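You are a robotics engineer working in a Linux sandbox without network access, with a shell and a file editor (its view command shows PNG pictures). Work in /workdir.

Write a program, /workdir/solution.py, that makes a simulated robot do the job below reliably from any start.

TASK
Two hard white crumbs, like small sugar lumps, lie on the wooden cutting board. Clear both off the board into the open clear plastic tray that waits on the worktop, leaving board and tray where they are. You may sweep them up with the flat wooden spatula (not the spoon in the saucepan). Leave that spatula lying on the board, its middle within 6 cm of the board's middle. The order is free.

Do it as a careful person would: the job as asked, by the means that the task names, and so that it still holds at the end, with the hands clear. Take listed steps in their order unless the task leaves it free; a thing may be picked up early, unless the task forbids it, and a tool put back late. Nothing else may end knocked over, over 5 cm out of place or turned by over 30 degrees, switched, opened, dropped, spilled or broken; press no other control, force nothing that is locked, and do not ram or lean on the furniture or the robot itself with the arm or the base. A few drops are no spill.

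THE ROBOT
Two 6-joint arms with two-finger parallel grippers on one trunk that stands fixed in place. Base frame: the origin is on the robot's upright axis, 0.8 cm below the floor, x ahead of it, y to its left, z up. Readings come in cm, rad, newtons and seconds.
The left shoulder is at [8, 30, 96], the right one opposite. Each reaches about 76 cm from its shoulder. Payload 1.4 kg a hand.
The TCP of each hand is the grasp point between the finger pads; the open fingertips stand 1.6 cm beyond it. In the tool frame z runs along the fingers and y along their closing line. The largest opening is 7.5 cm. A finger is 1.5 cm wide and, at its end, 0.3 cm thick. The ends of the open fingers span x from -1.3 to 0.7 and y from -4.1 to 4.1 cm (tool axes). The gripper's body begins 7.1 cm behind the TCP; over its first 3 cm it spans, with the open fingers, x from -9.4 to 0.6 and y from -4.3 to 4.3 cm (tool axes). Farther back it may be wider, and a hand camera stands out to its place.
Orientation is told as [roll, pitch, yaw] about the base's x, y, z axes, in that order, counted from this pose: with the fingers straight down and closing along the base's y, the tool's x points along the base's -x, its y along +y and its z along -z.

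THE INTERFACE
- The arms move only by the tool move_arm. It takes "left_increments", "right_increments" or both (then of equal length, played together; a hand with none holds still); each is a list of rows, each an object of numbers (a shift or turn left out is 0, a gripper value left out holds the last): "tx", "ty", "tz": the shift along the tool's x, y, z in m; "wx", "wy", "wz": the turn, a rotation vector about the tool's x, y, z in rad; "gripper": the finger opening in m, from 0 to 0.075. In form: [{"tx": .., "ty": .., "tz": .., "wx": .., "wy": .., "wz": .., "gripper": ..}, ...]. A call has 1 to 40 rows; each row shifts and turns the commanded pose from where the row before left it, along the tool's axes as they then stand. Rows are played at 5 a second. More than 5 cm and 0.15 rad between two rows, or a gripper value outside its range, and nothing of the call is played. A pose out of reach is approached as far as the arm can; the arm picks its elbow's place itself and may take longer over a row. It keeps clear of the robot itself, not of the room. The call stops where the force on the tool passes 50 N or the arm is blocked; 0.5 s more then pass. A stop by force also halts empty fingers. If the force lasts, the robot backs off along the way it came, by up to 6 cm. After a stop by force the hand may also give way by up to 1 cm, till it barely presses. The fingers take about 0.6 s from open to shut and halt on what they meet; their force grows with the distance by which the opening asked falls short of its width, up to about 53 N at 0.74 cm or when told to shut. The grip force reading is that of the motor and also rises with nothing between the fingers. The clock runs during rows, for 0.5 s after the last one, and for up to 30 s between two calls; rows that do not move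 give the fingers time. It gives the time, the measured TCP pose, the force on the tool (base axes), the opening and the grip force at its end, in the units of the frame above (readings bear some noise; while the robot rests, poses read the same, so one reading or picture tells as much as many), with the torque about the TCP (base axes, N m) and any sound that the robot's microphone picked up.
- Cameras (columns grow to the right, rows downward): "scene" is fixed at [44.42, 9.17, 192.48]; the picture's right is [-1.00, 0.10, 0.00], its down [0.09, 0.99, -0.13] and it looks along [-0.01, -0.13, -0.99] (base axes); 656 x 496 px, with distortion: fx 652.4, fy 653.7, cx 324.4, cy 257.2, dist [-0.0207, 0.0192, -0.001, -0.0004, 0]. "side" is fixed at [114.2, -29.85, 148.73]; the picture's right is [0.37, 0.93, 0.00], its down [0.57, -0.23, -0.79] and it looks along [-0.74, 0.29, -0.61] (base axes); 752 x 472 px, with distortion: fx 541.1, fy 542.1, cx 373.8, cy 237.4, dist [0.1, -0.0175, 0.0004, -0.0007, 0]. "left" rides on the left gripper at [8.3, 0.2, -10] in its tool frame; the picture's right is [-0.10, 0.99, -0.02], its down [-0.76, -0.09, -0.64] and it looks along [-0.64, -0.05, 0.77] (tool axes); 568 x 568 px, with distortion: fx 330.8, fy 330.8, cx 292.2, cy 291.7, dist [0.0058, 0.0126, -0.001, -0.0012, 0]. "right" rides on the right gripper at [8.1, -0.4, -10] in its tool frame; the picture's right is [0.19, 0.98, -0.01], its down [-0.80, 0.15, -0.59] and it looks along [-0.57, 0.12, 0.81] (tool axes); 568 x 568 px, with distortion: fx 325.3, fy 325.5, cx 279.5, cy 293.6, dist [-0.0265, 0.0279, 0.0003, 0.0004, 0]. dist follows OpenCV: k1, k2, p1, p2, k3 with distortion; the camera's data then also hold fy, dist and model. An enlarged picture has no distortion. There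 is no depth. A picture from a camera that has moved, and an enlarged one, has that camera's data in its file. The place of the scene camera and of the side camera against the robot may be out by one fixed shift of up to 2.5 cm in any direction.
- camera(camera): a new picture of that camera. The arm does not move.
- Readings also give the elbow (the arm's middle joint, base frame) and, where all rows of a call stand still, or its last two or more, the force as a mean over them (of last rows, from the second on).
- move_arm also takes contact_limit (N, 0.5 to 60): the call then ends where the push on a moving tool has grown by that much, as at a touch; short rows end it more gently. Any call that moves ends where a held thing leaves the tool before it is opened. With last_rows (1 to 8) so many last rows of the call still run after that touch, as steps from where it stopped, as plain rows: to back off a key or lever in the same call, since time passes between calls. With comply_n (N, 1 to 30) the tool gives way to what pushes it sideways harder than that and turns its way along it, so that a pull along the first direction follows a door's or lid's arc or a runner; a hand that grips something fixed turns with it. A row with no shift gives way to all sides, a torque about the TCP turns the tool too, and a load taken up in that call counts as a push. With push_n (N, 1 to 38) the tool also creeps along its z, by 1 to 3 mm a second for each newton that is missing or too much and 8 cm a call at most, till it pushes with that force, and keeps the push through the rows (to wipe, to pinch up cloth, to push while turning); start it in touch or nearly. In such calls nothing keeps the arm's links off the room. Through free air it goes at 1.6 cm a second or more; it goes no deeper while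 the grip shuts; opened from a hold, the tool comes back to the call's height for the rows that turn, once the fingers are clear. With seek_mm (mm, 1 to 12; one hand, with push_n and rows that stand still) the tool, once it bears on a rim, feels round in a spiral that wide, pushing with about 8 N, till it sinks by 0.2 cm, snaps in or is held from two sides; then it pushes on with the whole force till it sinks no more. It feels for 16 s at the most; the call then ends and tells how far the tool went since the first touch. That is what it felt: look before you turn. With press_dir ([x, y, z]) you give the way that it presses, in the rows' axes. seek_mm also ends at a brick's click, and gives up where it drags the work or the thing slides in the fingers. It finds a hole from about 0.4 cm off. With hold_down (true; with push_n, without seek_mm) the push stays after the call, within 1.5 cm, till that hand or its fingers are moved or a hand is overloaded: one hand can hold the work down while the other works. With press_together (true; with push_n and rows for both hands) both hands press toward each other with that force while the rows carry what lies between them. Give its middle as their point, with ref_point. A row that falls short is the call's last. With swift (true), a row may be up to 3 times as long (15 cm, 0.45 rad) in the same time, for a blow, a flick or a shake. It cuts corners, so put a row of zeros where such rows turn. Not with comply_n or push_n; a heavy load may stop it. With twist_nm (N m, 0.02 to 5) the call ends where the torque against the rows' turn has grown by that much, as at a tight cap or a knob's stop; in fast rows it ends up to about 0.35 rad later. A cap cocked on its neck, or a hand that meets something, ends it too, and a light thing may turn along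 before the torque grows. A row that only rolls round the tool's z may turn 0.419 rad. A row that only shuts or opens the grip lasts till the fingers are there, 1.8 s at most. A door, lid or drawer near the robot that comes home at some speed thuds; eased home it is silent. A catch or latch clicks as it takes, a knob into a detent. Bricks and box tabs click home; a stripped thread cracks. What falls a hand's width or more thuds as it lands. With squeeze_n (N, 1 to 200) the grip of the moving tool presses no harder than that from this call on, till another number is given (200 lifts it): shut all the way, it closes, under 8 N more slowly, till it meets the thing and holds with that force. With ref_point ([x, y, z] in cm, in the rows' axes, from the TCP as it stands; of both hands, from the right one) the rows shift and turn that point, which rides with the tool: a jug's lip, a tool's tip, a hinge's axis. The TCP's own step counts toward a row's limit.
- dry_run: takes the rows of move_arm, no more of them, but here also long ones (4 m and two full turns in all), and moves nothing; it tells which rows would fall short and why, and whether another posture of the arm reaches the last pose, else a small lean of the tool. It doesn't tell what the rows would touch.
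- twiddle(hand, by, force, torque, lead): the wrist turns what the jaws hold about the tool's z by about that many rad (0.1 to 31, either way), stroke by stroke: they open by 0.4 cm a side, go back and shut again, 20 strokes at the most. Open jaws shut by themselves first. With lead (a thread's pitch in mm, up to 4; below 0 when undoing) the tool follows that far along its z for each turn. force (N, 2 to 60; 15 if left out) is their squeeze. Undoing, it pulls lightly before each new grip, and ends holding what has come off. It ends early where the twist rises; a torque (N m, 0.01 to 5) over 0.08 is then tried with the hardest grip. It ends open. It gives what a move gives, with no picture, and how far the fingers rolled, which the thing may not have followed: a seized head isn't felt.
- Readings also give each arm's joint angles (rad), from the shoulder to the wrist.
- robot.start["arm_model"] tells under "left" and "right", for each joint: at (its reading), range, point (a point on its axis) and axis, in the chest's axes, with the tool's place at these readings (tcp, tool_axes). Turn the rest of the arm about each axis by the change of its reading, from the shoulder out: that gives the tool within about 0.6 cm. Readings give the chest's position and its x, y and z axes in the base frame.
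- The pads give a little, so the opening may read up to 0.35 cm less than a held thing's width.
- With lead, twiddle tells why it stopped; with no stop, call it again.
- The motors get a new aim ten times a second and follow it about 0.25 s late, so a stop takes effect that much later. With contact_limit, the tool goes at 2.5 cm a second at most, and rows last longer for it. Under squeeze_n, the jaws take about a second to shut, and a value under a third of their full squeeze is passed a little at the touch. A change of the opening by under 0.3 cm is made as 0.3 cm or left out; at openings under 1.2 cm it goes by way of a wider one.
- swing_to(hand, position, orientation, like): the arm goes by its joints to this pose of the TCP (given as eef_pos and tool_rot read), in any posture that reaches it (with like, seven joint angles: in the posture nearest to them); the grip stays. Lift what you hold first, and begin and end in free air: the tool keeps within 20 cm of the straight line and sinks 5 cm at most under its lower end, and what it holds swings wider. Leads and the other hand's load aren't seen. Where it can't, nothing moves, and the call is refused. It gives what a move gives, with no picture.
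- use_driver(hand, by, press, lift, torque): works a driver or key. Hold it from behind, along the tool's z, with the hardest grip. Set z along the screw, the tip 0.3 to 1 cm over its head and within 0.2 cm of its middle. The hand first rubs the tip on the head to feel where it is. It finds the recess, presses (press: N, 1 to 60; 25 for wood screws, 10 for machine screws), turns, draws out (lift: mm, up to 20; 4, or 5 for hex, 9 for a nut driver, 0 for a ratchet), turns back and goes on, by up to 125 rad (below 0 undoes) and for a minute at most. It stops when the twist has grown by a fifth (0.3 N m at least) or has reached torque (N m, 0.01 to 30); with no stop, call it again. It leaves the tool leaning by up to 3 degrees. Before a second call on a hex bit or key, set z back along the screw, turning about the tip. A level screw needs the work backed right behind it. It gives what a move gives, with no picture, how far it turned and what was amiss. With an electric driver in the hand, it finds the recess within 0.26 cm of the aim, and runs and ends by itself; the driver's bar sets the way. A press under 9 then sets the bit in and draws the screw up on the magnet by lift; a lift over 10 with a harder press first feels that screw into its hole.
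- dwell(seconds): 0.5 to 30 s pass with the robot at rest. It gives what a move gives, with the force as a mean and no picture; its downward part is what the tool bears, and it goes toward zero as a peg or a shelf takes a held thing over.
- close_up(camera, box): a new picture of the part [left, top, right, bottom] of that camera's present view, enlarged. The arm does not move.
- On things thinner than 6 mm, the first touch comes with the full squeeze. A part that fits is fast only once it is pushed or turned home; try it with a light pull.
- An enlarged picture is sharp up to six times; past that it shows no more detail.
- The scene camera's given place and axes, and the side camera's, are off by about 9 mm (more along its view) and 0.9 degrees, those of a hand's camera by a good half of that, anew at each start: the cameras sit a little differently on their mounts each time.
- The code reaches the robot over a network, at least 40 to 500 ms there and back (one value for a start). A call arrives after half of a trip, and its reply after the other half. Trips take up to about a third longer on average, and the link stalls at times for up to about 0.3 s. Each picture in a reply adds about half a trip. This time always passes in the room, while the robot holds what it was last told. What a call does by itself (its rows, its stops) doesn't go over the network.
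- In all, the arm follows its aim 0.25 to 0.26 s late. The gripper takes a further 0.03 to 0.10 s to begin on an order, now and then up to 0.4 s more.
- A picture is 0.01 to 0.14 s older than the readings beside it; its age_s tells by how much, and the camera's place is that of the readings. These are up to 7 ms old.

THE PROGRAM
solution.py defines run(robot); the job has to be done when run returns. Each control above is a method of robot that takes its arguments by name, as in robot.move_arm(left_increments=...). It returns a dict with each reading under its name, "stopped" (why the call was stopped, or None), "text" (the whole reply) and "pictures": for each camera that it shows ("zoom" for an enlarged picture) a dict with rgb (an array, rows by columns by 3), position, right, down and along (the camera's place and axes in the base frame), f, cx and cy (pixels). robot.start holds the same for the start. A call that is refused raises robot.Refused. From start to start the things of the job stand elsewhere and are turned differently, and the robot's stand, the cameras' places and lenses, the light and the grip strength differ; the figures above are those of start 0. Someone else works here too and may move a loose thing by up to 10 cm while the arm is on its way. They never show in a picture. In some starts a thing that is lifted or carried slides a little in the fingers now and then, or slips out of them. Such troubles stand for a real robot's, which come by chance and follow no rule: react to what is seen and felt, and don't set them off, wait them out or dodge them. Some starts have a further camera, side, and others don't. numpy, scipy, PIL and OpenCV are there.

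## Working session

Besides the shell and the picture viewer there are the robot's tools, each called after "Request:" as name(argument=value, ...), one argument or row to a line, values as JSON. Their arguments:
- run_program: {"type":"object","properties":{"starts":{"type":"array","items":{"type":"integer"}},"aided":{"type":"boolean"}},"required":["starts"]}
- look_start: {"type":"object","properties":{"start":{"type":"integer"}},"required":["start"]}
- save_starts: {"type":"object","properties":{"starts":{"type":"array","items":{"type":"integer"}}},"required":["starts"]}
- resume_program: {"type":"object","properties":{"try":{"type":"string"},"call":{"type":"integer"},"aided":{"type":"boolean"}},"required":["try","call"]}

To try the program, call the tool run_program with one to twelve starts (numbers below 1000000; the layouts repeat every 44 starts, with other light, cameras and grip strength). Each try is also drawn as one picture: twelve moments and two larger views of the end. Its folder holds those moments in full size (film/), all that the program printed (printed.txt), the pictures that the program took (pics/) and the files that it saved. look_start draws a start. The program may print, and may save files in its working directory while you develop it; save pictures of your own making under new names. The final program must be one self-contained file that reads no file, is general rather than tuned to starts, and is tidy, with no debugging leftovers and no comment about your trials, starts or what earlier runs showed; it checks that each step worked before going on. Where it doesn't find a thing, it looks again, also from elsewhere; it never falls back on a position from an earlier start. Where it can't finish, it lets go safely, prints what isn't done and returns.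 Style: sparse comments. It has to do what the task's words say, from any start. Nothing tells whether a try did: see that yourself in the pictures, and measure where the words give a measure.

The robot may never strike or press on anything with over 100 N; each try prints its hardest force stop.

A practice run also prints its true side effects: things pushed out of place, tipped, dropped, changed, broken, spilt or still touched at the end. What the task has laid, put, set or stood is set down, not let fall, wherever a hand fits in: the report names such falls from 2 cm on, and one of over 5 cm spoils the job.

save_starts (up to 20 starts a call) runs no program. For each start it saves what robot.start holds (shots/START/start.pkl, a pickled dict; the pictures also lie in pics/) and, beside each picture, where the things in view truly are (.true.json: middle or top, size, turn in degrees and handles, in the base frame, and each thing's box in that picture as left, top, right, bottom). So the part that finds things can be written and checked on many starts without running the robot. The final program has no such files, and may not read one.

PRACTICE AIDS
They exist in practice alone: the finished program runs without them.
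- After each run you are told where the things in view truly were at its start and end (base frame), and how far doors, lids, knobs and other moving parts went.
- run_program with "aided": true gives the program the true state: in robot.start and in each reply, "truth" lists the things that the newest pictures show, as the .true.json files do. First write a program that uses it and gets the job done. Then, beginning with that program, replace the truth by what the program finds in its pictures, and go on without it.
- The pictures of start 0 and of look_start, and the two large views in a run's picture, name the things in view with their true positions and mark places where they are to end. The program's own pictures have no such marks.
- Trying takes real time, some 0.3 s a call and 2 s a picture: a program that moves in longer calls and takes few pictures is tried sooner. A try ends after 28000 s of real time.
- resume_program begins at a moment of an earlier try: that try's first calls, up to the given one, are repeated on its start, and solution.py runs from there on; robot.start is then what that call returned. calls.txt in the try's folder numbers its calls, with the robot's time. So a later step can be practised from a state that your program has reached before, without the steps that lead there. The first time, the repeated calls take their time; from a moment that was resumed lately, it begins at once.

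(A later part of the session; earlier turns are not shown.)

```bash
cd /workdir; cat src/a_*.py src/b_*.py src/c_*.py
```

```text
"""Clear two crumbs from a cutting board into a tray and leave the spatula on the board.

The arms and cameras are calibrated on the grain of the board. After that the program
repeats one cycle: look, choose the next step, plan it by sampling, do it, check it.
Lengths are in cm and angles in rad.
"""
import functools
import itertools
from dataclasses import dataclass, replace
from operator import attrgetter, itemgetter

import cv2
import numpy as np
from scipy.spatial import ConvexHull
from scipy.spatial.transform import Rotation

SIDES = ("left", "right")
SHOULDER = {"left": np.array([6.0, 30.0, 96.0]), "right": np.array([6.0, -30.0, 96.0])}
SHOULDER_OFFSET, UPPER_ARM, WRIST_LINK = 2.0, 26.4, 7.39
FOREARM, ELBOW_BEND = np.hypot(6, 24.5), np.arctan2(6, 24.5)
WRIST_TO_TCP = np.array([4.39, 0.0, 16.65])
JOINT_MIN = np.array([-2.58, -1.535, ELBOW_BEND + 0.15, -1.535, -1.535, -2.059])
JOINT_MAX = np.array([2.58, 2.059, 3.05, 1.535, 1.535, 2.059])
FOLDED = np.array([0.0, -0.45, 1.4, 1.32, 0.0, 0.0])
# Sections of a finger in the tool frame: z, least x, greatest x, thickness.
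FINGER = np.array([[1.6, -0.9, 0.5, 0.3], [0.5, -1.8, 0.6, 0.5], [-0.6, -2.8, 0.7, 0.8],
                   [-1.6, -3.8, 0.8, 1.2], [-2.6, -4.8, 0.9, 1.6], [-3.6, -7.0, 1.0, 2.2],
                   [-4.6, -9.2, 1.0, 2.8]])
UP = np.array([0.0, 0.0, 1.0])
RANDOM = np.random.default_rng(0)
uniform, first, by_cost = RANDOM.uniform, itemgetter(0), attrgetter("cost")


class Setback(Exception):
    """A step did not work, so the scene has to be looked at again."""


# ---------------------------------------------------------------- geometry

def turn(axis, angle):
    angle = np.asarray(angle, float)
    i, j = (axis + 1) % 3, (axis + 2) % 3
    rot = np.zeros(angle.shape + (3, 3))
    rot[..., axis, axis] = 1
    rot[..., i, i] = rot[..., j, j] = np.cos(angle)
    rot[..., j, i] = np.sin(angle)
    rot[..., i, j] = -rot[..., j, i]
    return rot


def rx(angle):
    return turn(0, angle)


def ry(angle):
    return turn(1, angle)


def rz(angle):
    return turn(2, angle)


def apply(rot, vector):
    return np.einsum("...ij,...j->...i", rot, vector)


def norm(vector):
    return np.linalg.norm(vector, axis=-1)


def xyz(x, y, z=0.0):
    return np.stack(np.broadcast_arrays(x, y, z), -1).astype(float)


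def bearing(vector):
    return np.arctan2(vector[..., 1], vector[..., 0])


def pointing(heading, tilt, roll=0.0):
    """Tool axes with the fingers tilted from straight down toward a heading."""
    return rz(heading) @ ry(np.pi - tilt) @ rz(roll)


def plane_grid(middle, half, step):
    ticks = np.arange(-half, half + step / 2, step)
    return middle + xyz(*np.meshgrid(ticks, ticks))


@dataclass(eq=False)
class Box:
    """An upright box, given by the middle of its top."""
    top: np.ndarray
    yaw: float
    half: np.ndarray
    height: float

    @property
    def foot(self):
        return self.top - UP * self.height

    @property
    def middle(self):
        return self.top - UP * self.height / 2

    def overhang(self, points):
        return np.abs((points - self.top) @ rz(self.yaw))[..., :2] - self.half

    def inset(self, points, rounding=0.0):
        out = self.overhang(points) + rounding
        return rounding - norm(np.maximum(out, 0)) - np.minimum(out.max(-1), 0)

    def distance(self, points):
        out = np.concatenate([self.overhang(points), points[..., 2:] - self.top[2]], -1)
        return norm(np.maximum(out, 0)) + np.minimum(out.max(-1), 0)

    def points(self):
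        return self.middle[None]

    def corners(self, margin=0.0):
        x, y = self.half + margin
        return self.top + xyz([x, -x, -x, x], [y, y, -y, -y]) @ rz(self.yaw).T


# ---------------------------------------------------------------- kinematics

def joint_angles(side, readings):
    q = readings[side + "_joint angles"]
    sign = 1 if side == "right" else -1
    return np.array([sign * q[0], q[1], q[3], q[4], sign * (q[5] - np.pi / 2), sign * q[6]])


def skeleton(side, q):
    """The elbow, both wrist joints and the TCP, and the tool's axes."""
    swing = rz(q[..., 0])
    pitch = np.cumsum(q[..., 1:4], -1) - [0, ELBOW_BEND, 0]
    links = xyz(np.sin(pitch), 0, np.cos(pitch)) * [[UPPER_ARM], [FOREARM], [WRIST_LINK]]
    chain = np.cumsum(links, -2) + [SHOULDER_OFFSET, 0, 0]
    chain = SHOULDER[side] + apply(swing[..., None, :, :], chain)
    rot = swing @ ry(pitch[..., 2]) @ rx(q[..., 4]) @ rz(q[..., 5])
    tcp = chain[..., 2, :] + rot @ WRIST_TO_TCP
    return np.concatenate([chain, tcp[..., None, :]], -2), rot


def forward(side, q):
    chain, rot = skeleton(side, q)
    return chain[..., 3, :], rot


def inverse(side, pos, rot):
    wrist = pos - rot @ WRIST_TO_TCP - SHOULDER[side]
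    swing = bearing(wrist)
    local = rz(-swing) @ rot
    pitch = np.arctan2(local[..., 0, 2], local[..., 2, 2]) % (2 * np.pi)
    out = norm(wrist[..., :2]) - SHOULDER_OFFSET - WRIST_LINK * np.sin(pitch)
    up = wrist[..., 2] - WRIST_LINK * np.cos(pitch)
    cosine = (out ** 2 + up ** 2 - UPPER_ARM ** 2 - FOREARM ** 2) / (2 * UPPER_ARM * FOREARM)
    bend = np.arccos(np.clip(cosine, -1, 1))
    lift = np.arctan2(out, up) - np.arctan2(np.sin(bend), UPPER_ARM / FOREARM + np.cos(bend))
    elbow = bend + ELBOW_BEND
    return np.stack([swing, lift, elbow, pitch - lift - elbow,
                     np.arcsin(np.clip(-local[..., 1, 2], -1, 1)),
                     np.arctan2(local[..., 1, 0], local[..., 1, 1])], -1)


def arm_parts(side, q, gap):
    """Convex point sets that together cover an arm."""
    chain, rot = skeleton(side, q)
    z, back, front, thick = FINGER.T
    hand = [np.vstack([xyz(x, sign * (gap / 2 + y), z) for x in (back, front) for y in (0, thick)])
            for sign in (-1, 1)]
    hand.append(np.array(list(itertools.product((-9.4, 1), (-6, 6), (-4.6, -9)))))
    hand.append(np.array(list(itertools.product((-8, 10.5), (-2.5, 2.5), (-9.5, -13)))))
    ball = 5.5 * np.vstack([np.eye(3), -np.eye(3)])
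    joints = [SHOULDER[side], *chain[:3], chain[2] + 6 * rot[:, 2]]
    links = [np.vstack([a + ball, b + ball]) for a, b in itertools.pairwise(joints)]
    return [chain[3] + part @ rot.T for part in hand] + links


# ---------------------------------------------------------------- pictures

def blur(image, sigma):
    return cv2.GaussianBlur(image, (0, 0), sigma)


def peaks(image, radius, least):
    """Rows and columns of the local maxima, highest first."""
    highest = cv2.dilate(image, np.ones((2 * radius + 1,) * 2, np.uint8))
    rows, columns = np.nonzero((image == highest) & (image > least))
    order = np.argsort(-image[rows, columns])
    return rows[order], columns[order]


class View:
    """A picture with the model of its camera."""

    def __init__(self, camera, picture, readings):
        self.camera = camera
        self.rgb = np.ascontiguousarray(picture["rgb"], np.uint8)
        self.focal = np.array([picture["f"], picture.get("fy", picture["f"])], float)
        self.centre = np.array([picture["cx"], picture["cy"]], float)
        self.distortion = np.array(picture.get("dist", np.zeros(5)), float)
        axes = np.column_stack([picture["right"], picture["down"], picture["along"]])
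        self.pos = np.array(picture["position"], float)
        self.rot = Rotation.from_matrix(axes).as_matrix()
        self.joints = {side: joint_angles(side, readings) for side in SIDES}
        self.gaps = {side: readings[side + "_finger_gap"] for side in SIDES}
        pos, rot = self.carrier(0)
        self.mount = (self.pos - pos) @ rot, rot.T @ self.rot
        self.play = np.zeros(6)
        self.offset = np.zeros(6)
        self.points = self.pixels = self.free = None
        self.noise = 0.5
        self.mask_arms({side: 0 for side in SIDES}, 22)

    def carrier(self, offset):
        if self.camera in SIDES:
            return forward(self.camera, self.joints[self.camera] + offset)
        return np.zeros(3), np.eye(3)

    def place(self, error):
        """Correct the pose by errors of the joints and the mount, in standard deviations."""
        spread = 1 if self.camera in SIDES else 4
        self.offset = 0.03 * error[:6] + 0.003 * self.play
        pos, rot = self.carrier(self.offset)
        shift = self.mount[1] @ (spread * error[6:9] * [0.3, 0.3, 0.7])
        tilt = Rotation.from_rotvec(spread * 0.006 * error[9:]).as_matrix()
        self.pos = pos + rot @ (self.mount[0] + shift)
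        self.rot = rot @ self.mount[1] @ tilt

    def mask_arms(self, offsets, margin):
        free = np.ones(self.rgb.shape[:2], np.uint8)
        for side in SIDES:
            for part in arm_parts(side, self.joints[side] + offsets[side], self.gaps[side]):
                if ((part - self.pos) @ self.rot[:, 2]).min() > 1:
                    pixels = self.project(part).clip(-9000, 9000).astype(np.int32)
                    cv2.fillConvexPoly(free, cv2.convexHull(pixels), 0)
        self.free = cv2.erode(free, np.ones((2 * margin + 1,) * 2, np.uint8))

    def project(self, points):
        local = (points - self.pos) @ self.rot
        depth = np.maximum(local[..., 2], 0.1)
        x, y = local[..., 0] / depth, local[..., 1] / depth
        k1, k2, p1, p2 = self.distortion[:4]
        r = np.minimum(x * x + y * y, 2.5)
        gain = 1 + r * (k1 + k2 * r) + 2 * (p1 * y + p2 * x).clip(-0.1, 0.1)
        return np.stack([x * gain + p2 * r, y * gain + p1 * r], -1) * self.focal + self.centre

    def hit(self, pixels, height):
        """Where the rays through these pixels meet a level plane."""
        unit = ((pixels - self.centre) / self.focal).reshape(-1, 1, 2)
        rays = xyz(*cv2.undistortPoints(unit, np.eye(3), self.distortion)[:, 0].T, 1) @ self.rot.T
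        return self.pos + rays * (height - self.pos[2]) / np.minimum(rays[:, 2:], -1e-3)

    def sample(self, image, points):
        """The values of an image at points in space, and whether each one is in view."""
        pixels = self.project(points).astype(np.float32).reshape(-1, points.shape[-2], 2)
        values = cv2.remap(image, pixels, None, cv2.INTER_LINEAR, borderMode=cv2.BORDER_REPLICATE)
        seen = cv2.remap(self.free, pixels, None, cv2.INTER_NEAREST)
        shape = points.shape[:-1]
        return values.reshape(shape + image.shape[2:]), seen.reshape(shape).astype(np.float32)

    @property
    def log(self):
        return np.log1p(self.rgb / np.float32(12))

    @functools.lru_cache(maxsize=72)
    def blurred(self, level):
        return cv2.convertScaleAbs(blur(self.log, 2 ** (level / 2)), alpha=80)

    def colours(self, points, sigma):
        values, seen = self.sample(self.blurred(round(np.clip(2 * np.log2(sigma), -1, 4))), points)
        return values / np.float32(80), seen

    def steepness(self, points):
        return (self.pos[2] - points[..., 2]) / norm(self.pos - points)

    def spots(self, height):
        """For each pixel, how much it looks like a pale crumb on calm wood at this height."""
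        size = self.rgb.shape[1::-1]
        x, y = np.meshgrid(*[(np.arange(n) - c) / f
                             for n, c, f in zip(size, self.centre, self.focal)])
        nearness = xyz(x, y, 1) @ self.rot[2] / (height - self.pos[2])
        levels = np.round(4 * np.log(np.maximum(nearness, 1e-4) * self.focal[0] / 4))
        radius = np.hypot(*np.mgrid[-11:12, -11:12])
        ring = ((radius > 6.5) & (radius < 11)).astype(np.float32)
        ring /= ring.sum()
        result = np.zeros(size[::-1], np.float32)
        for level in np.unique(levels[(nearness > 1 / 160) & (levels > -3) & (levels < 10)]):
            zoom = np.exp(-level / 4)
            small = cv2.resize(self.rgb, None, fx=zoom, fy=zoom, interpolation=cv2.INTER_AREA)
            log = blur(np.log(small + np.float32(25)), 0.6)
            ground = np.log(cv2.medianBlur(small, 19) + np.float32(25))
            paler = blur(((log - ground)[..., 1:].max(-1) / 0.4).clip(0, 1), 1.8)
            grey = log[..., 1:].mean(-1)
            unrest = cv2.filter2D(grey ** 2, -1, ring) - cv2.filter2D(grey, -1, ring) ** 2
            warm = ((ground[..., 0] - ground[..., 1] + 0.04) / 0.06).clip(0, 1)
            lit = ((ground[..., 0] - np.log(65)) / 0.3).clip(0, 1)
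            response = paler * warm * lit / (1 + unrest / 0.015)
            result = np.where(levels == level, cv2.resize(response, size), result)
        return (result * self.free).astype(np.float32)


# ---------------------------------------------------------------- calibration

class Chart:
    """A map of the board's grain, against which arms and cameras are calibrated."""
    HALF, STEP, PATCH = 36, 0.1, 20

    def __init__(self, middle, view):
        self.middle = middle.copy()
        self.errors = {camera: np.zeros(12) for camera in (*SIDES, "scene", "side")}
        self.warp = np.zeros(9)
        self.settled = False
        self.marks = plane_grid(middle, 9, 1.8).reshape(-1, 3)
        self.views = [view]
        self.grain = self.cover = self.agreement = None
        view.points = self.marks[::5]
        view.pixels = view.project(view.points)
        self.redraw()

    def grid(self):
        return plane_grid(self.middle, self.HALF, self.STEP)

    def grain_of(self, view):
        log, seen = view.sample(view.log[..., :2].mean(-1), self.grid())
        return (blur(log, 0.8) - blur(log, 3.5)).clip(-0.04, 0.04) * seen, seen

    def redraw(self):
        total = weights = squares = square_weights = 1e-9
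        for view in self.views:
            grain, seen = self.grain_of(view)
            weight = seen * float(view.steepness(self.middle)) ** 2
            total, weights = total + weight * grain, weights + weight
            squares, square_weights = squares + (weight * grain) ** 2, square_weights + weight ** 2
        self.cover = weights > 1e-3
        self.grain = total / weights * self.cover
        possible = squares * (weights ** 2 / square_weights - 1)
        self.agreement = (blur(total ** 2 - squares, 5) + 2e-7) / (blur(possible, 5) + 1e-6)

    def warped(self, points):
        offset = (points - self.middle)[:, :2]
        offset = offset + offset @ (0.15 * self.warp[:4].reshape(2, 2))
        offset /= 1 + offset @ (0.005 * self.warp[4:6, None])
        return self.middle + xyz(*offset.T) + 5 * self.warp[6:]

    def match(self, view, search, tolerance):
        """Find patches of the grain in a view, within `search` of where they are expected."""
        grain, seen = self.grain_of(view)
        reach, size = round(search / self.STEP), 2 * self.PATCH + 1
        grain = np.pad(grain, reach)
        cells = np.round(((self.marks - self.middle)[:, :2] + self.HALF) / self.STEP).astype(int)
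        pairs = []
        for cell in cells[(cells > self.PATCH).all(1) & (cells < len(seen) - size).all(1)]:
            x, y = cell - self.PATCH
            patch = np.s_[y:y + size, x:x + size]
            if not self.cover[patch].all() or (search < 1 and not seen[patch].all()):
                continue
            window = grain[y:y + size + 2 * reach, x:x + size + 2 * reach]
< truncated lines 359-393 >
...]
                misfit, rows = self.misfit(view), []
                for block in own:
                    for k in range(len(block)):
                        block[k] += 1e-4
                        rows.append((self.misfit(view) - misfit) / 1e-4)
                        block[k] -= 1e-4
                rows, where = np.array(rows), np.concatenate([index[id(b)] for b in own])
                normal[np.ix_(where, where)] += rows @ rows.T
                slope[where] += rows @ misfit
            step = np.linalg.solve(normal, slope)
            for block in blocks:
                block -= step[index[id(block)]]
        for view in views:
            view.place(self.errors[view.camera])
            view.points = self.warped(view.points)
        if not self.settled:
            self.marks = self.warped(self.marks)
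            self.middle[2] = self.marks[0, 2]
            self.warp[:] = 0
            self.redraw()

    def add(self, view):
        """Place a view as well as can be; tells whether it was matched to the grain."""
        known = sum(other.camera == view.camera for other in self.views)
        view.place(self.errors[view.camera])
        matched = self.match(view, 2.5 if known > 2 else 9, 0.3)
        if matched:
            self.views.append(view)
            self.solve(view.camera)
            if self.match(view, 0.6, 0.08):
                self.solve(view.camera)
            matched = norm(view.play) < 7 and self.misfit(view).std() < 3
            if not matched:
                self.views.pop()
                self.solve(view.camera)
                view.play[:] = 0
                view.place(self.errors[view.camera])
        return matched


# ---------------------------------------------------------------- finding things

BLUER, PALER = np.float32([[-0.7, 0, 1], [0, 0.5, 0.5]])
RIM, TRAY_FLOOR, WORK_HEIGHT = 0.3, 0.4, 91.0
BLADE_HALF_WIDTH, BLADE_START, HANDLE_RADIUS = 0.09, 0.34, 0.55


@dataclass(eq=False)
class Spatula:
    """Its x axis runs from the handle to the blade."""
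    middle: np.ndarray
    rot: np.ndarray
    length: float

    def shape(self):
        handle = xyz(np.linspace(-0.5, 0.5, 17), 0)
        x, y = np.meshgrid([BLADE_START, 0.41, 0.5], [-BLADE_HALF_WIDTH, BLADE_HALF_WIDTH])
        return self.length * np.vstack([handle, xyz(x.ravel(), y.ravel())])

    def thickness(self):
        return np.where(self.shape()[:, 0] < 0.3 * self.length, HANDLE_RADIUS, 0.1)

    def points(self):
        return self.middle + self.shape() @ self.rot.T

    corners = points

    def local(self, pos, rot):
        return (pos - self.middle) @ self.rot, self.rot.T @ rot


def segments(corners):
    """The edges between successive corners; the inside is on their left."""
    return np.stack([corners, np.roll(corners, -1, -2)], -2)


def rectangle(half_x, half_y, z, bevel):
    x = [half_x, half_x, half_x - bevel, 0 * half_x, bevel - half_x, -half_x]
    y = [0 * half_y, half_y - bevel, half_y, half_y, half_y, half_y - bevel]
    x, y = np.stack(x + [-v for v in x], -1), np.stack(y + [-v for v in y], -1)
    return segments(xyz(x, y, np.asarray(z)[..., None]))


# Outlines take rows of x, y, z, yaw and their own measures. They give edges in their own frame.
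# An edge on the x axis stands for one side of the round handle.

def board_outline(values):
    half_x, half_y, thickness = values[:, 4:].T
    return np.concatenate([rectangle(half_x, half_y, z, 1.2) for z in (-0.1, -thickness)], 1)


def tray_outline(values):
    return rectangle(values[:, 4], values[:, 5], 0.0, 1.4)


def crumb_outline(values):
    return segments(values[:, 4, None, None] * xyz([1, -1, -1, 1], [1, 1, -1, -1]))


def spatula_outline(values):
    x = np.array([-0.42, -0.2, 0.02, 0.22, 0.255, BLADE_START, 0.495, 0.503])
    y = np.array([0, 0, 0, 0, 0.025, BLADE_HALF_WIDTH, BLADE_HALF_WIDTH, 0.001])
    edges = np.delete(segments(xyz(np.r_[x, x[::-1]], np.r_[-y, y[::-1]])), [3, 7, 11, 15], 0)
    hole = segments([-0.468, 0, 0.016] + 0.0115 * xyz([1, -1, -1, 1], [1, 1, -1, -1]))
    edges = np.vstack([edges, hole])
    return apply(ry(values[:, 5, None, None]), values[:, 4, None, None, None] * edges)


def contrast(step, tint):
    size = norm(step) if tint is None else np.maximum(step @ tint, 0)
    return size / (size + 0.1)


def outline_score(views, outline, values, width, tint=None):
    """The mean contrast across an outline's edges, for each row of values."""
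    edges = outline(values)
    bulge = HANDLE_RADIUS * ~edges[0, ..., 1:2].any(1, keepdims=True)
    edges = values[:, None, None, :3] + apply(rz(values[:, 3, None, None]), edges)
    along = np.linspace(0.15, 0.85, 5)[:, None]
    total, weights = 0.1, 0.5
    for view in views:
        middles = edges.mean(2)
        across = np.cross(view.pos - middles, edges[:, :, 1] - edges[:, :, 0])
        across = (across / norm(across)[..., None])[:, :, None]
        points = edges[:, :, :1] + along * (edges[:, :, 1:] - edges[:, :, :1]) - bulge * across
        points = np.stack([points + width * across, points - width * across], 1)
        sigma = 0.6 * width * view.focal[0] / norm(view.pos - values[0, :3])
        colours, seen = view.colours(points.reshape(len(values), -1, 3), sigma)
        colours = colours.reshape(points.shape).mean(3)
        weight = seen.reshape(points.shape[:-1]).min((1, 3)) * view.steepness(middles)
        total = total + weight * contrast(colours[:, 0] - colours[:, 1], tint)
        weights = weights + weight
    return np.sqrt(total / weights).mean(1) ** 2


def fit_outline(views, outline, start, spread, tint=None):
    """Refine an outline's values by the cross-entropy method; gives its score and values."""
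    start, spread = np.array(start, float), np.array(spread, float)
    mean, cover = np.zeros(len(start)), np.eye(len(start))
    for width in np.repeat([0.3, 0.2, 0.12], 4):
        trials = RANDOM.multivariate_normal(mean, cover, 160)
        scores = outline_score(views, outline, start + spread * trials, width, tint)
        best = trials[np.argsort(0.002 * (trials ** 2).sum(1) - scores)[:16]]
        mean, cover = best.mean(0), 0.25 * cover + 0.75 * np.cov(best.T)
    values = start + spread * mean
    return outline_score(views, outline, values[None], 0.15, tint)[0], values


def search_outline(views, outline, middle, half, measures, yaws, weight, tint=None):
    """The likeliest places and turns of an outline in a level square."""
    step, ways = 0.3, np.arange(24) * np.pi / 12
    grid = plane_grid(middle, half, step / 2)
    total, weights = 0.1, 0.5
    for view in views:
        log, seen = view.sample(view.log, grid)
        by_y, by_x = (3.5 * g[::2, ::2] for g in np.gradient(blur(log, 1.2), axis=(0, 1)))
        seen = (seen * view.steepness(grid))[::2, ::2].astype(np.float32)
        steps = (by_y * float(np.cos(way)) - by_x * float(np.sin(way)) for way in ways)
        total, weights = total + seen * [contrast(s, tint) for s in steps], weights + seen
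    maps = total / weights
    maps -= 0.4 * (np.roll(maps, 6, 0) + np.roll(maps, -6, 0))
    maps = np.array([cv2.dilate(m, np.ones((3, 3))) for m in maps.clip(0)])
    size, border = maps.shape[1], 70
    maps = np.pad(maps, ((0, 0), (border, border), (border, border)))
    edges = outline(np.array([[0, 0, 0, 0, *measures]], float))[0]
    edges[..., 1] -= HANDLE_RADIUS * (edges[..., 1] == 0) * np.sign(np.diff(edges[..., 0]))
    best, best_yaw = np.zeros((2, size, size), np.float32)
    for yaw in yaws:
        score = 0
        for a, b in edges @ rz(yaw).T:
            way = round(bearing(b - a) * 12 / np.pi) % 24
            cells = np.round((a + np.outer([0.2, 0.5, 0.8], b - a)) / step).astype(int) + border
            score += np.sqrt(sum(maps[way, y:y + size, x:x + size] for x, y, _ in cells))
        best, best_yaw = np.maximum(best, score), np.where(score > best, yaw, best_yaw)
    grid = grid[::2, ::2]
    cells = peaks((best * weight(grid)).astype(np.float32), 4, 0)
    return list(zip(grid[cells], best_yaw[cells]))


def woodiness(views, board, points):
    """From 0 to 1, how near the colour at some points comes to the redness of the board."""
    def redness(where):
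        total, weights = 0, 1e-6
        for view in views:
            log, seen = view.colours(where, 1)
            weight = seen * view.steepness(where)
            total, weights = total + weight * (log[..., 0] - log[..., 1]), weights + weight
        return total / weights

    wood = max(np.median(redness(plane_grid(board.top, 7, 1))), 0.1)
    return (redness(points) / (0.6 * wood)).clip(0, 1)


def find_board(chart):
    """The board is the rectangle around the chart's marks in which the views agree."""
    agreement, grid = chart.agreement[::4, ::4].clip(0, 0.7) - 0.3, chart.grid()[::4, ::4]
    seed, half = chart.marks.mean(0), np.array([16.0, 11.0])
    places = []
    for yaw in np.arange(0, np.pi, 0.04):
        shape = Box(seed, yaw, half, 0)
        kernel = shape.inset(plane_grid(seed, 20, 0.4)) > 0
        fit = cv2.filter2D(agreement, -1, kernel / kernel.sum(), borderType=cv2.BORDER_CONSTANT)
        fit[shape.inset(grid) < 0] = -1
        places.append((fit.max(), [*grid.reshape(-1, 3)[fit.argmax()], yaw, *half, 2.2]))
    support, start = max(places, key=first)
    if support < 0:
        raise Setback("the board was not found")
    fits = [fit_outline(chart.views, board_outline, start, [1, 1, 0, 0.04, 0.7, 0.5, 0.1])
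            for _ in range(2)]
    values = max(fits, key=first)[1]
    return Box(values[:3], values[3], values[4:6], values[6])


def fit_tray(views, tray, freedom=1.0):
    spread = freedom * np.array([0.6, 0.6, 0.4, 0.07, 0.4, 0.25])
    start = [*(tray.top - RIM * UP), tray.yaw, *tray.half]
    score, values = fit_outline(views, tray_outline, start, spread, BLUER)
    top = values[:3] + RIM * UP
    return score, Box(top, values[3], values[4:], top[2] - tray.foot[2])


def find_tray(views, board, known):
    def beside_board(grid):
        wood = blur(woodiness(views, board, grid - 6 * UP), 20)
        return (board.inset(grid) < -2.5) * wood.clip(0, 0.5)

    half = np.array([8, 4.45])
    starts = search_outline(views, tray_outline, board.foot + 5.8 * UP, 45, half,
                            np.arange(0, np.pi, 0.08), beside_board, BLUER)
    trays = [Box(rim + RIM * UP, yaw, half, 5.8 + RIM) for rim, yaw in starts[:3]]
    return [fit_tray(views, tray) for tray in trays + known]


def fit_spatula(views, spatula, spread):
    axis = spatula.rot[:, 0]
    start = [*spatula.middle, bearing(axis), spatula.length, -np.arcsin(axis[2])]
    score, values = fit_outline(views, spatula_outline, start, spread)
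    return score, Spatula(values[:3], rz(values[3]) @ ry(values[5]), values[4])


def find_spatula(views, board, known):
    def on_wood(grid):
        return blur(woodiness(views, board, grid), 12).clip(0, 0.7)

    length = known[0].length if known else 1.86 * board.half[0]
    spatulas, fits = list(known), []
    for surface, half, count in ((board.foot, 45, 4), (board.top, 21, 2)):
        starts = search_outline(views, spatula_outline, surface + HANDLE_RADIUS * UP, half,
                                [length, 0], np.arange(0, 2 * np.pi, 0.04), on_wood)
        spatulas += [Spatula(middle, rz(yaw), length) for middle, yaw in starts[:count]]
    for spatula in spatulas:
        leaning = board.inset(spatula.points()).max() > 1 and board.inset(spatula.middle) < 4
        rise, pitch = (0.7, 0.08) if leaning else (0.15, 0)
        score, spatula = fit_spatula(views, spatula, [0.6, 0.6, rise, 0.03, 0.8, pitch])
        wood = woodiness(views, board, spatula.points()).mean()
        fits.append((score * min(wood / 0.88, 1) ** 2, spatula))
    return fits


def fit_crumb(views, crumb, spread):
    start = [*crumb.top, crumb.yaw, crumb.half[0]]
    score, values = fit_outline(views, crumb_outline, start, spread, PALER)
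    return score, Box(values[:3], values[3], values[[4, 4]], values[2] - crumb.foot[2])


def refind_crumb(views, crumb):
    """How well a crumb shows near its place, and its shift across the first line of sight."""
    starts = crumb.top + plane_grid(np.zeros(3), 0.7, 0.7).reshape(-1, 3) @ views[0].rot.T
    score, seen = max((fit_crumb(views, replace(crumb, top=top), [0.25, 0.25, 0.25, 0.05, 0])
                       for top in starts), key=first)
    shift, sight = seen.top - crumb.top, seen.top - views[0].pos
    return score, replace(crumb, top=seen.top - sight * (shift @ sight) / (sight @ sight))


def find_crumbs(views, board, tray=None):
    """Possible crumbs on the board, on the worktop or in the tray, with their scores."""
    feet = plane_grid(board.foot, 42, 0.2)
    feet[..., 2] += board.height * (board.inset(feet) > 0)
    if tray:
        feet[..., 2] += TRAY_FLOOR * (tray.inset(feet) > 1)
    total, weights = 0, 0.2
    for view in views:
        spots, seen = view.sample(view.spots(board.top[2]), feet + 0.7 * UP)
        weight = seen * view.steepness(feet)
        total, weights = total + weight * np.sqrt(spots), weights + weight
    support, fits = (total / weights).astype(np.float32), []
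    for cell in list(zip(*peaks(support, 7, 0.2)))[:6]:
        score, crumb = max((fit_crumb(views, Box(feet[cell] + 1.2 * UP, yaw, np.full(2, 0.8), 1.2),
                                      [0.25, 0.25, 0.15, 0.25, 0.06]) for yaw in (0, np.pi / 4)),
                           key=first)
        fits.append((score * support[cell], crumb))
    return fits


def guess_crumbs(views):
    """A point on the board between the crumbs, from views that are not yet calibrated."""
    found = []
    for view in views:
        spots = view.spots(WORK_HEIGHT)
        rows, columns = (index[:10] for index in peaks(spots, 7, 0.08))
        if len(rows) > 1:
            found.append((view, np.column_stack([columns, rows]), spots[rows, columns]))
    best, middle = 0.0, None
    for height in WORK_HEIGHT + np.arange(-13, 13, 0.5) if found else ():
        pairs = []
        for view, pixels, scores in found:
            points = view.hit(pixels, height)
            a, b = np.nonzero(1 - np.eye(len(points)))
            centres, spans = (points[a] + points[b]) / 2, points[a] - points[b]
            away = np.min([norm(centres - shoulder) for shoulder in SHOULDER.values()], 0)
            sound = (abs(norm(spans) - 13) < 10) & (abs(away - 58) < 30)
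            pairs.append((centres, spans, sound * np.sqrt(scores[a] * scores[b])))
        centres, spans, _ = (np.concatenate(column) for column in zip(*pairs))
        support = sum((s * np.exp(-(norm(centres[:, None] - c) / 7) ** 2
                                  - (norm(spans[:, None] - d) / 2.2) ** 2)).max(1)
                      for c, d, s in pairs) * np.exp(-((height - WORK_HEIGHT) / 40) ** 2)
        if support.max() > best:
            best, middle = support.max(), centres[support.argmax()] - 0.8 * UP
    return best, middle
```

```bash
cd /workdir; cat src/d_*.py src/e_*.py
```

```text
# ---------------------------------------------------------------- moving

FLAT_CLUTTER, LOW_CLUTTER, TALL_CLUTTER, HEADROOM = 3.0, 7.0, 27.0, 60.0
WIDE_OPEN, CRUMB_OPENING, HANDLE_OPENING = 7.5, 4.2, 3.2
NO_LOAD = np.zeros((0, 3))


class Link:
    """The robot, with its newest readings."""

    def __init__(self, robot):
        self.robot = robot
        self.readings = dict(robot.start)

    def call(self, name, **arguments):
        try:
            reply = getattr(self.robot, name)(**arguments)
        except self.robot.Refused as refusal:
            raise Setback(f"{name} was refused: {refusal}") from refusal
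        self.readings.update(reply)
        return reply

    def picture(self, camera, box=None):
        if box is None:
            picture = self.call("camera", camera=camera)["pictures"][camera]
        else:
            picture = self.call("close_up", camera=camera, box=box)["pictures"]["zoom"]
        return View(camera, picture, self.readings)


class Arm:
    """One arm. Its joint angles are the read ones plus the calibrated offset."""

    def __init__(self, link, side):
        self.link, self.side, self.shoulder = link, side, SHOULDER[side]
        self.command = joint_angles(side, link.readings)
        self.home = self.command[0]
        self.offset = np.zeros(6)
        self.held = self.grip = self.origin = None
        self.load = NO_LOAD

    @property
    def q(self):
        return joint_angles(self.side, self.link.readings) + self.offset

    @property
    def gap(self):
        return self.link.readings[self.side + "_finger_gap"]

    def pose(self, q=None):
        return forward(self.side, self.q if q is None else q)

    def limits(self):
        """The joint angles that can be commanded and that stay off the joints' own stops."""
        return JOINT_MIN + self.offset.clip(0.04), JOINT_MAX + self.offset.clip(None, -0.04)

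    def reach(self, pos, rot):
        """The joint angles for poses, and the least angle that is left to a joint's limit."""
        q, (low, high) = inverse(self.side, pos, rot), self.limits()
        return q, np.minimum(q - low - [0, 0, 0.08, 0, 0, 0], high - q).min(-1)

    def raised(self, pos, rot, height):
        """The joint angles above poses, drawn back where elbow or wrist would reach a limit."""
        pos, (low, high) = pos + np.multiply.outer(height, UP), self.limits()
        back = (self.shoulder - pos) * [1, 1, 0]
        for _ in range(30):
            q = inverse(self.side, pos, rot)
            short = (q[..., 2] < low[2] + 0.02) | (q[..., 3] > high[3]) & (q[..., 1] > 0.4)
            if not short.any():
                break
            pos = pos + 0.3 * back * (short / norm(back))[..., None]
        return q.clip(low, high)

    def play(self, commands, pace=1.0, grip=None, wait=0, **options):
        corners = np.clip([self.command, *commands], JOINT_MIN, JOINT_MAX)
        corners[0] = self.command
        path = np.vstack([np.linspace(a, b, 200) for a, b in itertools.pairwise(corners)])
        pos, rot = self.pose(path)
        turns = Rotation.from_matrix(rot[:-1].swapaxes(1, 2) @ rot[1:]).magnitude()
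        effort = np.max([norm(np.diff(pos, axis=0)) / 4, turns / 0.12,
                         np.abs(np.diff(path, axis=0)).max(1) / 0.16], 0)
        effort = np.r_[0, np.cumsum(effort + 1e-9)] / pace
        count = np.arange(int(effort[-1] + 0.8 * min(effort[-1], 2)) + 1) + 1
        speed = np.minimum(1, 0.4 * np.minimum(count, count[::-1]))
        stops = np.cumsum(np.r_[0, speed, np.zeros(wait)]) * effort[-1] / speed.sum()
        pos, rot = self.pose(np.column_stack([np.interp(stops, effort, j) for j in path.T]))
        back = rot[:-1].swapaxes(1, 2)
        steps = np.hstack([apply(back, np.diff(pos, axis=0)) / 100,
                           Rotation.from_matrix(back @ rot[1:]).as_rotvec()])
        fingers = {} if grip is None else {"gripper": float(grip) / 100}
        rows = [dict(zip(("tx", "ty", "tz", "wx", "wy", "wz"), step), **fingers)
                for step in steps.tolist()]
        self.command = corners[-1]
        for done in range(0, len(rows), 40):
            part = {self.side + "_increments": rows[done:done + 40]}
            stopped = self.link.call("move_arm", **part, **options)["stopped"]
            if stopped:
                self.command = self.q - self.offset
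                break
        if self.held and self.gap < 0.4:
            self.held, self.load = None, NO_LOAD
            raise Setback(f"the {self.side} hand has lost its hold")
        if stopped:
            raise Setback(f"the {self.side} arm was stopped ({stopped})")

    def go(self, *waypoints, **options):
        self.play([q - self.offset for q in waypoints], **options)

    def lag(self):
        return self.pose(self.command + self.offset)[0] - self.pose()[0]

    def nudge(self, pos, rot):
        """A short move that makes up for the lag of the soft joints."""
        self.go(self.raised(pos + self.lag().clip(-1.6, 1.6) * [0.7, 0.7, 1], rot, 0), pace=0.4)

    def lower(self, pos, rot, touch):
        """Come down to a pose in shrinking steps, or on until the fingers bear on a surface."""
        for _ in range(12):
            height = self.pose()[0][2] - pos[2]
            if height < (-1.1 if touch else 0.25) or -self.lag()[2] > 0.6 + height.clip(0, 0.9):
                break
            self.nudge(pos + (height - max(height / 3, 0.5)) * UP, rot)
        if height > 1.5:
            raise Setback(f"something is under the {self.side} hand")

    def lift(self, height):
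        self.go(self.raised(*self.pose(), height + max(self.lag()[2], 0)), pace=0.4)

    def set_grip(self, opening, wait=3, **options):
        self.play([self.command], grip=opening, wait=wait, **options)

    def fold_at(self, heading):
        return np.r_[heading, FOLDED[1:]] + self.offset

    def anchor(self):
        """Give the present command as an absolute pose, so that increments start from it."""
        pos, rot = self.pose(self.command)
        angles = Rotation.from_matrix(rot @ ry(np.pi)).as_euler("xyz")
        self.link.call("swing_to", hand=self.side, position=pos.tolist(),
                       orientation=angles.tolist(),
                       like=self.link.readings[self.side + "_joint angles"])

    def rise(self):
        """From the starting pose, which may hang beside the worktop, to the folded one."""
        pos, rot = self.pose()
        near = self.shoulder + rz(self.home) @ [22, 0, max(pos[2] - self.shoulder[2], 4)]
        self.go(*inverse(self.side, np.linspace(pos, near, 4), rot), self.fold_at(self.home),
                grip=0, squeeze_n=20)
        self.anchor()


def tightness(value, least, ample):
    """A cost that is nil for an ample value and endless below the least one."""
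    return np.where(value > least, 3 * ((ample - value) / (ample - least)).clip(0) ** 2, np.inf)


class Space:
    """What one arm keeps clear of. Beyond the ground that is known, clutter is assumed."""

    def __init__(self, arm, other, worktop, ground, solids=(), tray=None, lying=NO_LOAD):
        self.arm, self.worktop, self.solids, self.tray = arm, worktop, solids, tray
        self.ground = ConvexHull(ground[:, :2]).equations
        self.lane = ConvexHull(np.vstack([ground, arm.shoulder])[:, :2]).equations
        chain = np.vstack([other.shoulder, skeleton(other.side, other.fold_at(other.home))[0]])
        posts = [shoulder + z * UP for shoulder in SHOULDER.values() for z in (-6, 4)]
        robot = np.vstack([chain, (chain[1:] + chain[:-1]) / 2, posts])
        self.balls = np.vstack([robot, lying])
        self.radii = np.r_[np.full(len(robot), 8.0), np.full(len(lying), 1.0)]

    def on_ground(self, points):
        return -(xyz(points[..., 0], points[..., 1], 1) @ self.ground.T).max(-1)

    def room(self, points, give=0.0):
        """The free distance around points, which may come nearer to surfaces by `give`."""
        if points.size > 30000 and len(points) > 1:
            return np.concatenate([self.room(part, give) for part in np.array_split(points, 2)])
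        above = points[..., 2] - self.worktop
        flat = xyz(points[..., 0], points[..., 1], 1)
        near = norm((points - self.arm.shoulder)[..., :2]) - 25
        off_lane = np.minimum((flat @ self.lane.T).max(-1), near)
        rooms = [above + give, np.maximum(HEADROOM - above, -near),
                 np.maximum(above - FLAT_CLUTTER, 6 + self.on_ground(points)),
                 np.maximum(above - LOW_CLUTTER, 4 - off_lane),
                 np.maximum(above - TALL_CLUTTER, 7 - off_lane)]
        rooms += [solid.distance(points + xyz(0, 0, give)) for solid in self.solids]
        if self.tray:
            over = points[..., 2] - self.tray.top[2]
            inset = self.tray.inset(points, 2)
            wall = np.maximum(-0.3 - inset, inset - 1.0 + 0.15 * over.clip(None, 0))
            rooms.append(np.hypot(wall.clip(0), over.clip(0)))
        squares = (points ** 2).sum(-1)[..., None] + (self.balls ** 2).sum(1)
        rooms.append((np.sqrt(abs(squares - 2 * points @ self.balls.T)) - self.radii).min(-1))
        return np.min(rooms, 0)

    def clearance(self, q, gap, load=NO_LOAD, resting=False):
        """The least room around the hand and its load. Resting fingertips may touch a surface."""
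        z, back, front, thick = FINGER.T
        fingers = [xyz(x, sign * (gap / 2 + thick), z) for x in (back, front) for sign in (-1, 1)]
        plate = list(itertools.product((-9.4, -6, -2.5, 1), (-4.4, 0, 4.4), [-5.6]))
        bulk = np.array([[9, 0, -11.1, 1.6], [5, 0, -11.3, 0.9], [1.5, 0, -11.3, 0.9],
                         [-4.4, 0, -11, 3], [-4.4, 0, -17, 3.5], [-4.4, 0, -23, 4]])
        hand = np.vstack([*fingers, plate, load, bulk[:, :3]])
        radii = np.r_[np.zeros(len(hand) - len(bulk)), bulk[:, 3]]
        pos, rot = self.arm.pose(q)
        points = pos[..., None, :] + hand @ rot.swapaxes(-1, -2)
        return (self.room(points, resting * (0.7 * hand[:, 2] + 1.1).clip(0)) - radii).min(-1)

    def best(self, pos, rot, cost, gap):
        """For each row of sampled moves, the least cost and the joint angles of that move.

        A move is a list of positions with one orientation."""
        q, spare = self.arm.reach(pos, rot[..., None, :, :])
        cost = cost + tightness(spare.min(-1), 0.02, 0.25)
        total = np.full(cost.shape, np.inf)
        for columns in np.array_split(np.argsort(cost), 1 + cost.size // 1000, axis=1):
            hopeful = np.take_along_axis(cost, columns, 1) < total.min(1, keepdims=True) - 0.2
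            if not hopeful.any():
                break
            batch = np.nonzero(hopeful)[0], columns[hopeful]
            room = self.clearance(q[batch], gap, resting=True).min(-1)
            total[batch] = cost[batch] + tightness(room, 0.5, 2)
        return total.min(1), q[np.arange(len(q)), total.argmin(1)]

    def route(self, goal):
        """Waypoints from where the arm is to a goal, by a short way with room to spare."""
        arm = self.arm
        ends = np.array([arm.q, goal])
        least = min(0.6, self.clearance(ends, arm.gap, arm.load).min() - 0.1)
        for count, rise, scatter in ((60, 7, 0.0), (200, 16, 0.12), (500, 25, 0.35)):
            heights = uniform(0, rise, (count, 2))
            vias = arm.raised(*arm.pose(ends), heights)
            vias += uniform(0, 0.3, (count, 2, 1)) * (vias[:, ::-1] - vias)
            vias = (vias + RANDOM.normal(0, scatter, vias.shape)).clip(*arm.limits())
            stops = [ends[0], vias[:, 0], vias[:, 1], ends[1]]
            path = np.concatenate([np.linspace(a, b, n, axis=1) for (a, b), n
                                   in zip(itertools.pairwise(stops), (10, 30, 10))], 1)
            room = self.clearance(path, arm.gap, arm.load)
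            steps = norm(np.diff(arm.pose(path)[0], axis=1)) + 5 * norm(np.diff(path, axis=1))
            cost = (steps * (1 + (3 - room[:, 1:]).clip(0) ** 2)).sum(1)
            cost[room.min(1) < least] = np.inf
            if np.isfinite(cost.min()):
                return [*vias[cost.argmin()], goal]
        raise Setback(f"the {arm.side} arm has no free way")

    def viewpoint(self, mount, target, distance, roll):
        """Joint angles that show a target ahead of the fingers, with the wrist near a roll."""
        count, arm = 30000, self.arm
        slant = uniform(0, 1.2, count)
        away = distance * uniform(0.8, 1.7, count)
        heading = bearing(target - arm.shoulder) + RANDOM.normal(0, 0.7, count)
        sight = pointing(heading, slant, uniform(-2.6, 2.6, count))
        aim = Rotation.align_vectors([UP], [mount[1] @ [0, -0.3, 1]])[0].as_matrix()
        rot = sight @ aim
        q, spare = arm.reach(target - sight[:, :, 2] * away[:, None] - rot @ mount[0], rot)
        cost = 20 * slant + abs(away - distance) + 10 * abs(q[:, 5] - roll) + 2 * abs(q[:, 4])
        q = q[spare > 0.03][np.argsort(cost[spare > 0.03])[:3000]]
        fit = (self.clearance(q, WIDE_OPEN) > 2) & (arm.pose(q)[0][:, 2] > self.worktop + 11)
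        if not fit.any():
            raise Setback(f"the {arm.side} hand has no view")
        return q[fit.argmax()]


# ---------------------------------------------------------------- planning

PAD = np.array([-0.05, 0.0, 1.1])
HOVER, RUN_UP = 3.5, 1.8


@dataclass
class Plan:
    arm: Arm
    cost: float
    poses: np.ndarray

    def __bool__(self):
        return bool(self.cost < np.inf)


def cheapest(arm, costs, poses):
    return Plan(arm, costs.min(), poses[costs.argmin()])


def around(point, surface, rot, gap):
    """The TCP with the pads around a point and the lowest fingertip on a surface."""
    z, back, front, thick = FINGER[0]
    tips = xyz([back, front], [[-gap / 2 - thick], [gap / 2 + thick]], z).reshape(-1, 3)
    pos = point - rot @ PAD
    upward = UP - rot[..., 1] * rot[..., 2:, 1]
    rise = surface - (rot[..., 2, :] @ tips.T).min(-1) - pos[..., 2]
    return pos + upward * (rise / upward[..., 2])[..., None]


def from_above(pos, height=1.5, count=2):
    return np.linspace(pos + xyz(0, 0, height), pos, count, axis=-2)


class Scene:
    """What is known of the things, and the moves that follow from it."""

    def __init__(self, arms):
        self.arms = arms
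        self.middle = self.board = self.tray = self.spatula = None
        self.ground = NO_LOAD
        self.crumbs, self.cleared = [], []

    def on_board(self, thing):
        return self.board.inset(thing.middle) > 0

    def space(self, arm, *handled):
        """The space of an arm, in which the things that it handles are no obstacles."""
        other = self.arms[arm is self.arms[0]]
        if not self.board:
            ground = Box(self.middle, 0, np.full(2, 8), 0).corners()
            return Space(arm, other, self.middle[2] + 1, ground)
        if not (self.tray and self.spatula):
            return Space(arm, other, self.board.top[2], self.board.corners(1))
        standing = self.board, self.tray, *self.crumbs
        ground = np.vstack([self.ground, *(thing.corners() for thing in standing)])
        lying = [thing.points() for thing in (self.spatula, *self.crumbs, *self.cleared)
                 if thing not in (arm.held, other.held, *handled)]
        return Space(arm, other, self.board.foot[2], ground, [self.board], self.tray,
                     np.vstack([NO_LOAD, *lying]))

    def pinches(self, space, feet, count, misfit=lambda heading, tilt: 0):
        shape = len(feet), count
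        heading = bearing(feet - space.arm.shoulder)[:, None] + RANDOM.normal(0, 0.5, shape)
        heading += (uniform(size=shape) < 0.3) * uniform(-2, 2, shape)
        tilt = RANDOM.triangular(-0.4, 0.8, 0.9, shape)
        rot = pointing(heading, tilt)
        pos = around(feet[:, None], feet[:, 2:], rot, CRUMB_OPENING)
        cost = 2 * (tilt - 0.1) ** 2 + misfit(heading, tilt)
        return space.best(from_above(pos), rot, cost, CRUMB_OPENING)

    def plan_pinch(self, arm, crumb):
        def askew(heading, _):
            return 3 * np.sin(2 * (heading - crumb.yaw)) ** 2

        return cheapest(arm, *self.pinches(self.space(arm, crumb), crumb.foot[None], 6000, askew))

    def plan_drop(self, arm):
        """A way down into the tray that ends as near to its floor as the hand can go."""
        shape, tray = (1, 40000), self.tray
        fall = (tray.height + 2.5) * uniform(size=shape) ** 1.5
        spot = xyz(*uniform(-1, 1, (2, *shape))) * [*(tray.half - 2.4), 0] @ rz(tray.yaw).T
        spot = tray.foot + spot + xyz(0, 0, 1.4 + fall)
        heading = bearing(spot - arm.shoulder) + RANDOM.normal(0, 0.4, shape)
        rot = pointing(heading, uniform(0, 1.5, shape), RANDOM.normal(0, 0.6, shape))
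        pos = spot - rot @ PAD
        cost = fall + tightness(tray.inset(spot, 2), 2.3, 4.3)
        cost += tightness(-abs(rot[..., 2, 1]), -0.55, 0)
        for crumb in self.cleared:
            cost += tightness(norm((spot - crumb.top)[..., :2]), -1, 5)
        height = np.maximum(tray.top[2] + 2.5 - spot[..., 2], 0.5)
        return cheapest(arm, *self.space(arm).best(from_above(pos, height, 3), rot, cost, 2.7))

    def free_spots(self):
        """Spots on the board and the worktop, with a cost for being near an edge."""
        board = self.board
        spots = board.foot + plane_grid(np.zeros(3), 36, 1.5).reshape(-1, 3) @ rz(board.yaw).T
        inset = board.inset(spots)
        spots[inset > 0, 2] = board.top[2]
        beside = np.minimum(-self.tray.inset(spots), self.space(self.arms[0]).on_ground(spots))
        margin = np.minimum(abs(inset), beside)
        cost = tightness(margin, 2.2, 5.5) + tightness(norm(spots - board.top), -1, 8)
        return spots[cost < np.inf], cost[cost < np.inf]

    def landings(self, crumb, takers, tool=None):
        """Spots to carry a crumb to, or to push it to with a tool, and the cost from there on."""
        spots, cost = self.free_spots()
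        onward = [self.pinches(self.space(arm, crumb, tool), spots, 150)[0]
                  + 4 * (arm not in takers) for arm in (self.arms if tool else takers)]
        cost += np.min(onward + [norm(spots - arm.shoulder) - 30 for arm in takers], 0)
        for other in self.crumbs:
            if other is not crumb:
                cost += tightness(norm(spots - other.foot), 4.5, 8)
        usable = (cost < np.inf) & (abs(spots[:, 2] - crumb.foot[2]) < (1 if tool else np.inf))
        if not usable.any():
            raise Setback("there is no free spot for the crumb")
        return spots[usable], cost[usable]

    def plan_set_down(self, arm, crumb, rot, takers):
        """A way to leave a crumb, pinched with these tool axes, for the other arm."""
        def tipped(_, tilt):
            return 8 * (tilt + np.arcsin(rot[2, 0])) ** 2

        spots, costs = self.landings(crumb, takers)
        own, poses = self.pinches(self.space(arm, crumb), spots, 150, tipped)
        return cheapest(arm, own + costs, poses)

    def plan_pick(self, crumb, takers):
        """A pinch by an arm that reaches the tray, or by one that can pass the crumb on."""
        plans = [self.plan_pinch(arm, crumb) for arm in self.arms]
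        direct = [replace(plan, cost=plan.cost + takers[plan.arm].cost)
                  for plan in plans if plan and plan.arm in takers]
        if direct:
            return min(direct, key=by_cost)
        for plan in filter(None, plans):
            pos, rot = plan.arm.pose(plan.poses[-1])
            relay = self.plan_set_down(plan.arm, crumb, rot, takers)
            if relay and norm(plan.arm.pose(relay.poses[-1])[0] - pos) > 3 * (relay.cost > 25):
                return replace(plan, cost=plan.cost + relay.cost + 30)
        return None

    def grips(self, arm):
        """Ways to take the handle: their costs, and the tool's poses in the spatula's frame."""
        spatula = self.spatula
        along, heading, tilt = (v.reshape(-1, 1) for v in np.meshgrid(
            np.arange(-0.37, 0.2, 0.06), [0, np.pi], np.arange(-0.3, 0.8, 0.15)))
        roll = np.linspace(-0.45, 0.45, 13)
        rot = spatula.rot @ rx(roll) @ pointing(heading, tilt)
        point = spatula.middle + spatula.length * along[..., None] * spatula.rot[:, 0]
        pos = around(point, point[..., 2] - HANDLE_RADIUS, rot, 2 * HANDLE_RADIUS)
        cost = 8 * (along - 0.05) ** 2 + 3 * tilt ** 2 + 60 * roll ** 2
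        cost, q = self.space(arm, spatula).best(from_above(pos), rot, cost, HANDLE_OPENING)
        return cost[cost < np.inf], *spatula.local(*arm.pose(q[cost < np.inf, -1]))

    def tool_moves(self, space, grips, middles, turns, cost, give=3):
        """For each grip, the best of some straight moves of the spatula."""
        way = np.linspace(middles[:, :1], middles[:, -1:], middles.shape[1] ** 2, axis=1)
        points = way + (self.spatula.shape() @ turns.swapaxes(1, 2))[:, None]
        cost = cost + tightness(space.room(points, give).min((1, 2)), 0.5, 3)
        keep = np.argsort(cost)[None, :2500]
        found = [space.best(middles[keep] + (turns[keep] @ pos)[:, :, None], turns[keep] @ rot,
                            cost[keep] + own, 2) for own, pos, rot in zip(*grips)]
        return [np.concatenate(column) for column in zip(*found)]

    def layings(self, arm, grips, crumbs):
        count, board = 3000, self.board
        offset = RANDOM.exponential(2.5, count)
        toward = rz(RANDOM.normal(bearing(arm.shoulder - board.top), 1.1, count))
        middles = board.top + apply(toward, xyz(offset, 0, HANDLE_RADIUS))
        turns = rz(uniform(0, 2 * np.pi, count))
        points = middles[:, None] + self.spatula.shape() @ turns.swapaxes(1, 2)
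        cost = (offset / 2.2) ** 2 + 15 * (offset > 4.4) + tightness(board.inset(middles), 4, 6)
        cost += 0.3 * (1 - board.inset(points)).clip(0).sum(1)
        for crumb in crumbs:
            approach = np.linspace(crumb.foot, 0.75 * crumb.foot + 0.25 * arm.shoulder, 5)
            apart = norm((points[:, :, None] - approach)[..., :2]).min(1)
            cost += 3 * tightness(apart[:, 0], 2, 6) + tightness(apart.min(1), -1, 5)
            cost += 3 * np.sin(bearing(turns[..., 0]) - bearing(middles - arm.shoulder)) ** 2
        space = self.space(arm, self.spatula)
        return self.tool_moves(space, grips, from_above(middles), turns, cost)

    def strokes(self, arm, grips, crumb, takers):
        """Strokes that push a crumb toward the hands, with the side of blade or handle."""
        spots, costs = self.landings(crumb, takers, self.spatula)
        count, length = 6000, self.spatula.length
        chance = np.exp((costs.min() - costs) / 6)
        pick = RANDOM.choice(len(spots), count, p=chance / chance.sum())
        push = (spots[pick] - crumb.foot) * [1, 1, 0]
        way = push / norm(push)[:, None]
        side, end = RANDOM.choice([-1, 1], (2, count))
        hook, roll = uniform(0, 0.35, count), uniform(0, 1, count) ** 2
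        turns = rz(bearing(push) - side * (np.pi / 2 + end * hook)) @ ry(0.07 * end)
        turns = turns @ rx(-side * roll)
        edge = np.where(end[:, None] > 0, length * xyz(0.41, side * BLADE_HALF_WIDTH),
                        xyz(3.2 - length / 2, side * HANDLE_RADIUS))
        middle = crumb.foot - apply(turns, edge) - crumb.half[0] * way
        lowest = (self.spatula.shape() @ turns[:, 2].T - self.spatula.thickness()[:, None]).min(0)
        middle[:, 2] = crumb.foot[2] - lowest
        middles = np.linspace(middle - RUN_UP * way, middle + push, 3, axis=1)
        cost = costs[pick] + 0.1 * norm(push) + 20 * hook ** 2 + roll + 1.5 * (end < 0)
        space, give = self.space(arm, self.spatula, crumb), 3 if self.on_board(crumb) else 1
        return self.tool_moves(space, grips, middles, turns, cost, give)

    def plan_stroke(self, arm, grips, crumb, takers):
        return cheapest(arm, *self.strokes(arm, grips, crumb, takers))

    def plan_grip(self, arm, crumb, takers):
        """A grip that serves to sweep a crumb, if one is given, and to lay the spatula down."""
        costs, *grips = self.grips(arm)
        if not len(costs):
            return Plan(arm, np.inf, NO_LOAD)
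        laid = self.layings(arm, (costs, *grips), [])[0]
        if crumb:
            costs = np.minimum(laid, costs + 10 + 0.1 * laid)
            costs = self.strokes(arm, (costs, *grips), crumb, takers)[0]
        else:
            costs = laid
        pos, rot = self.spatula.middle + grips[0] @ self.spatula.rot.T, self.spatula.rot @ grips[1]
        return cheapest(arm, costs, inverse(arm.side, pos, rot)[:, None])
```

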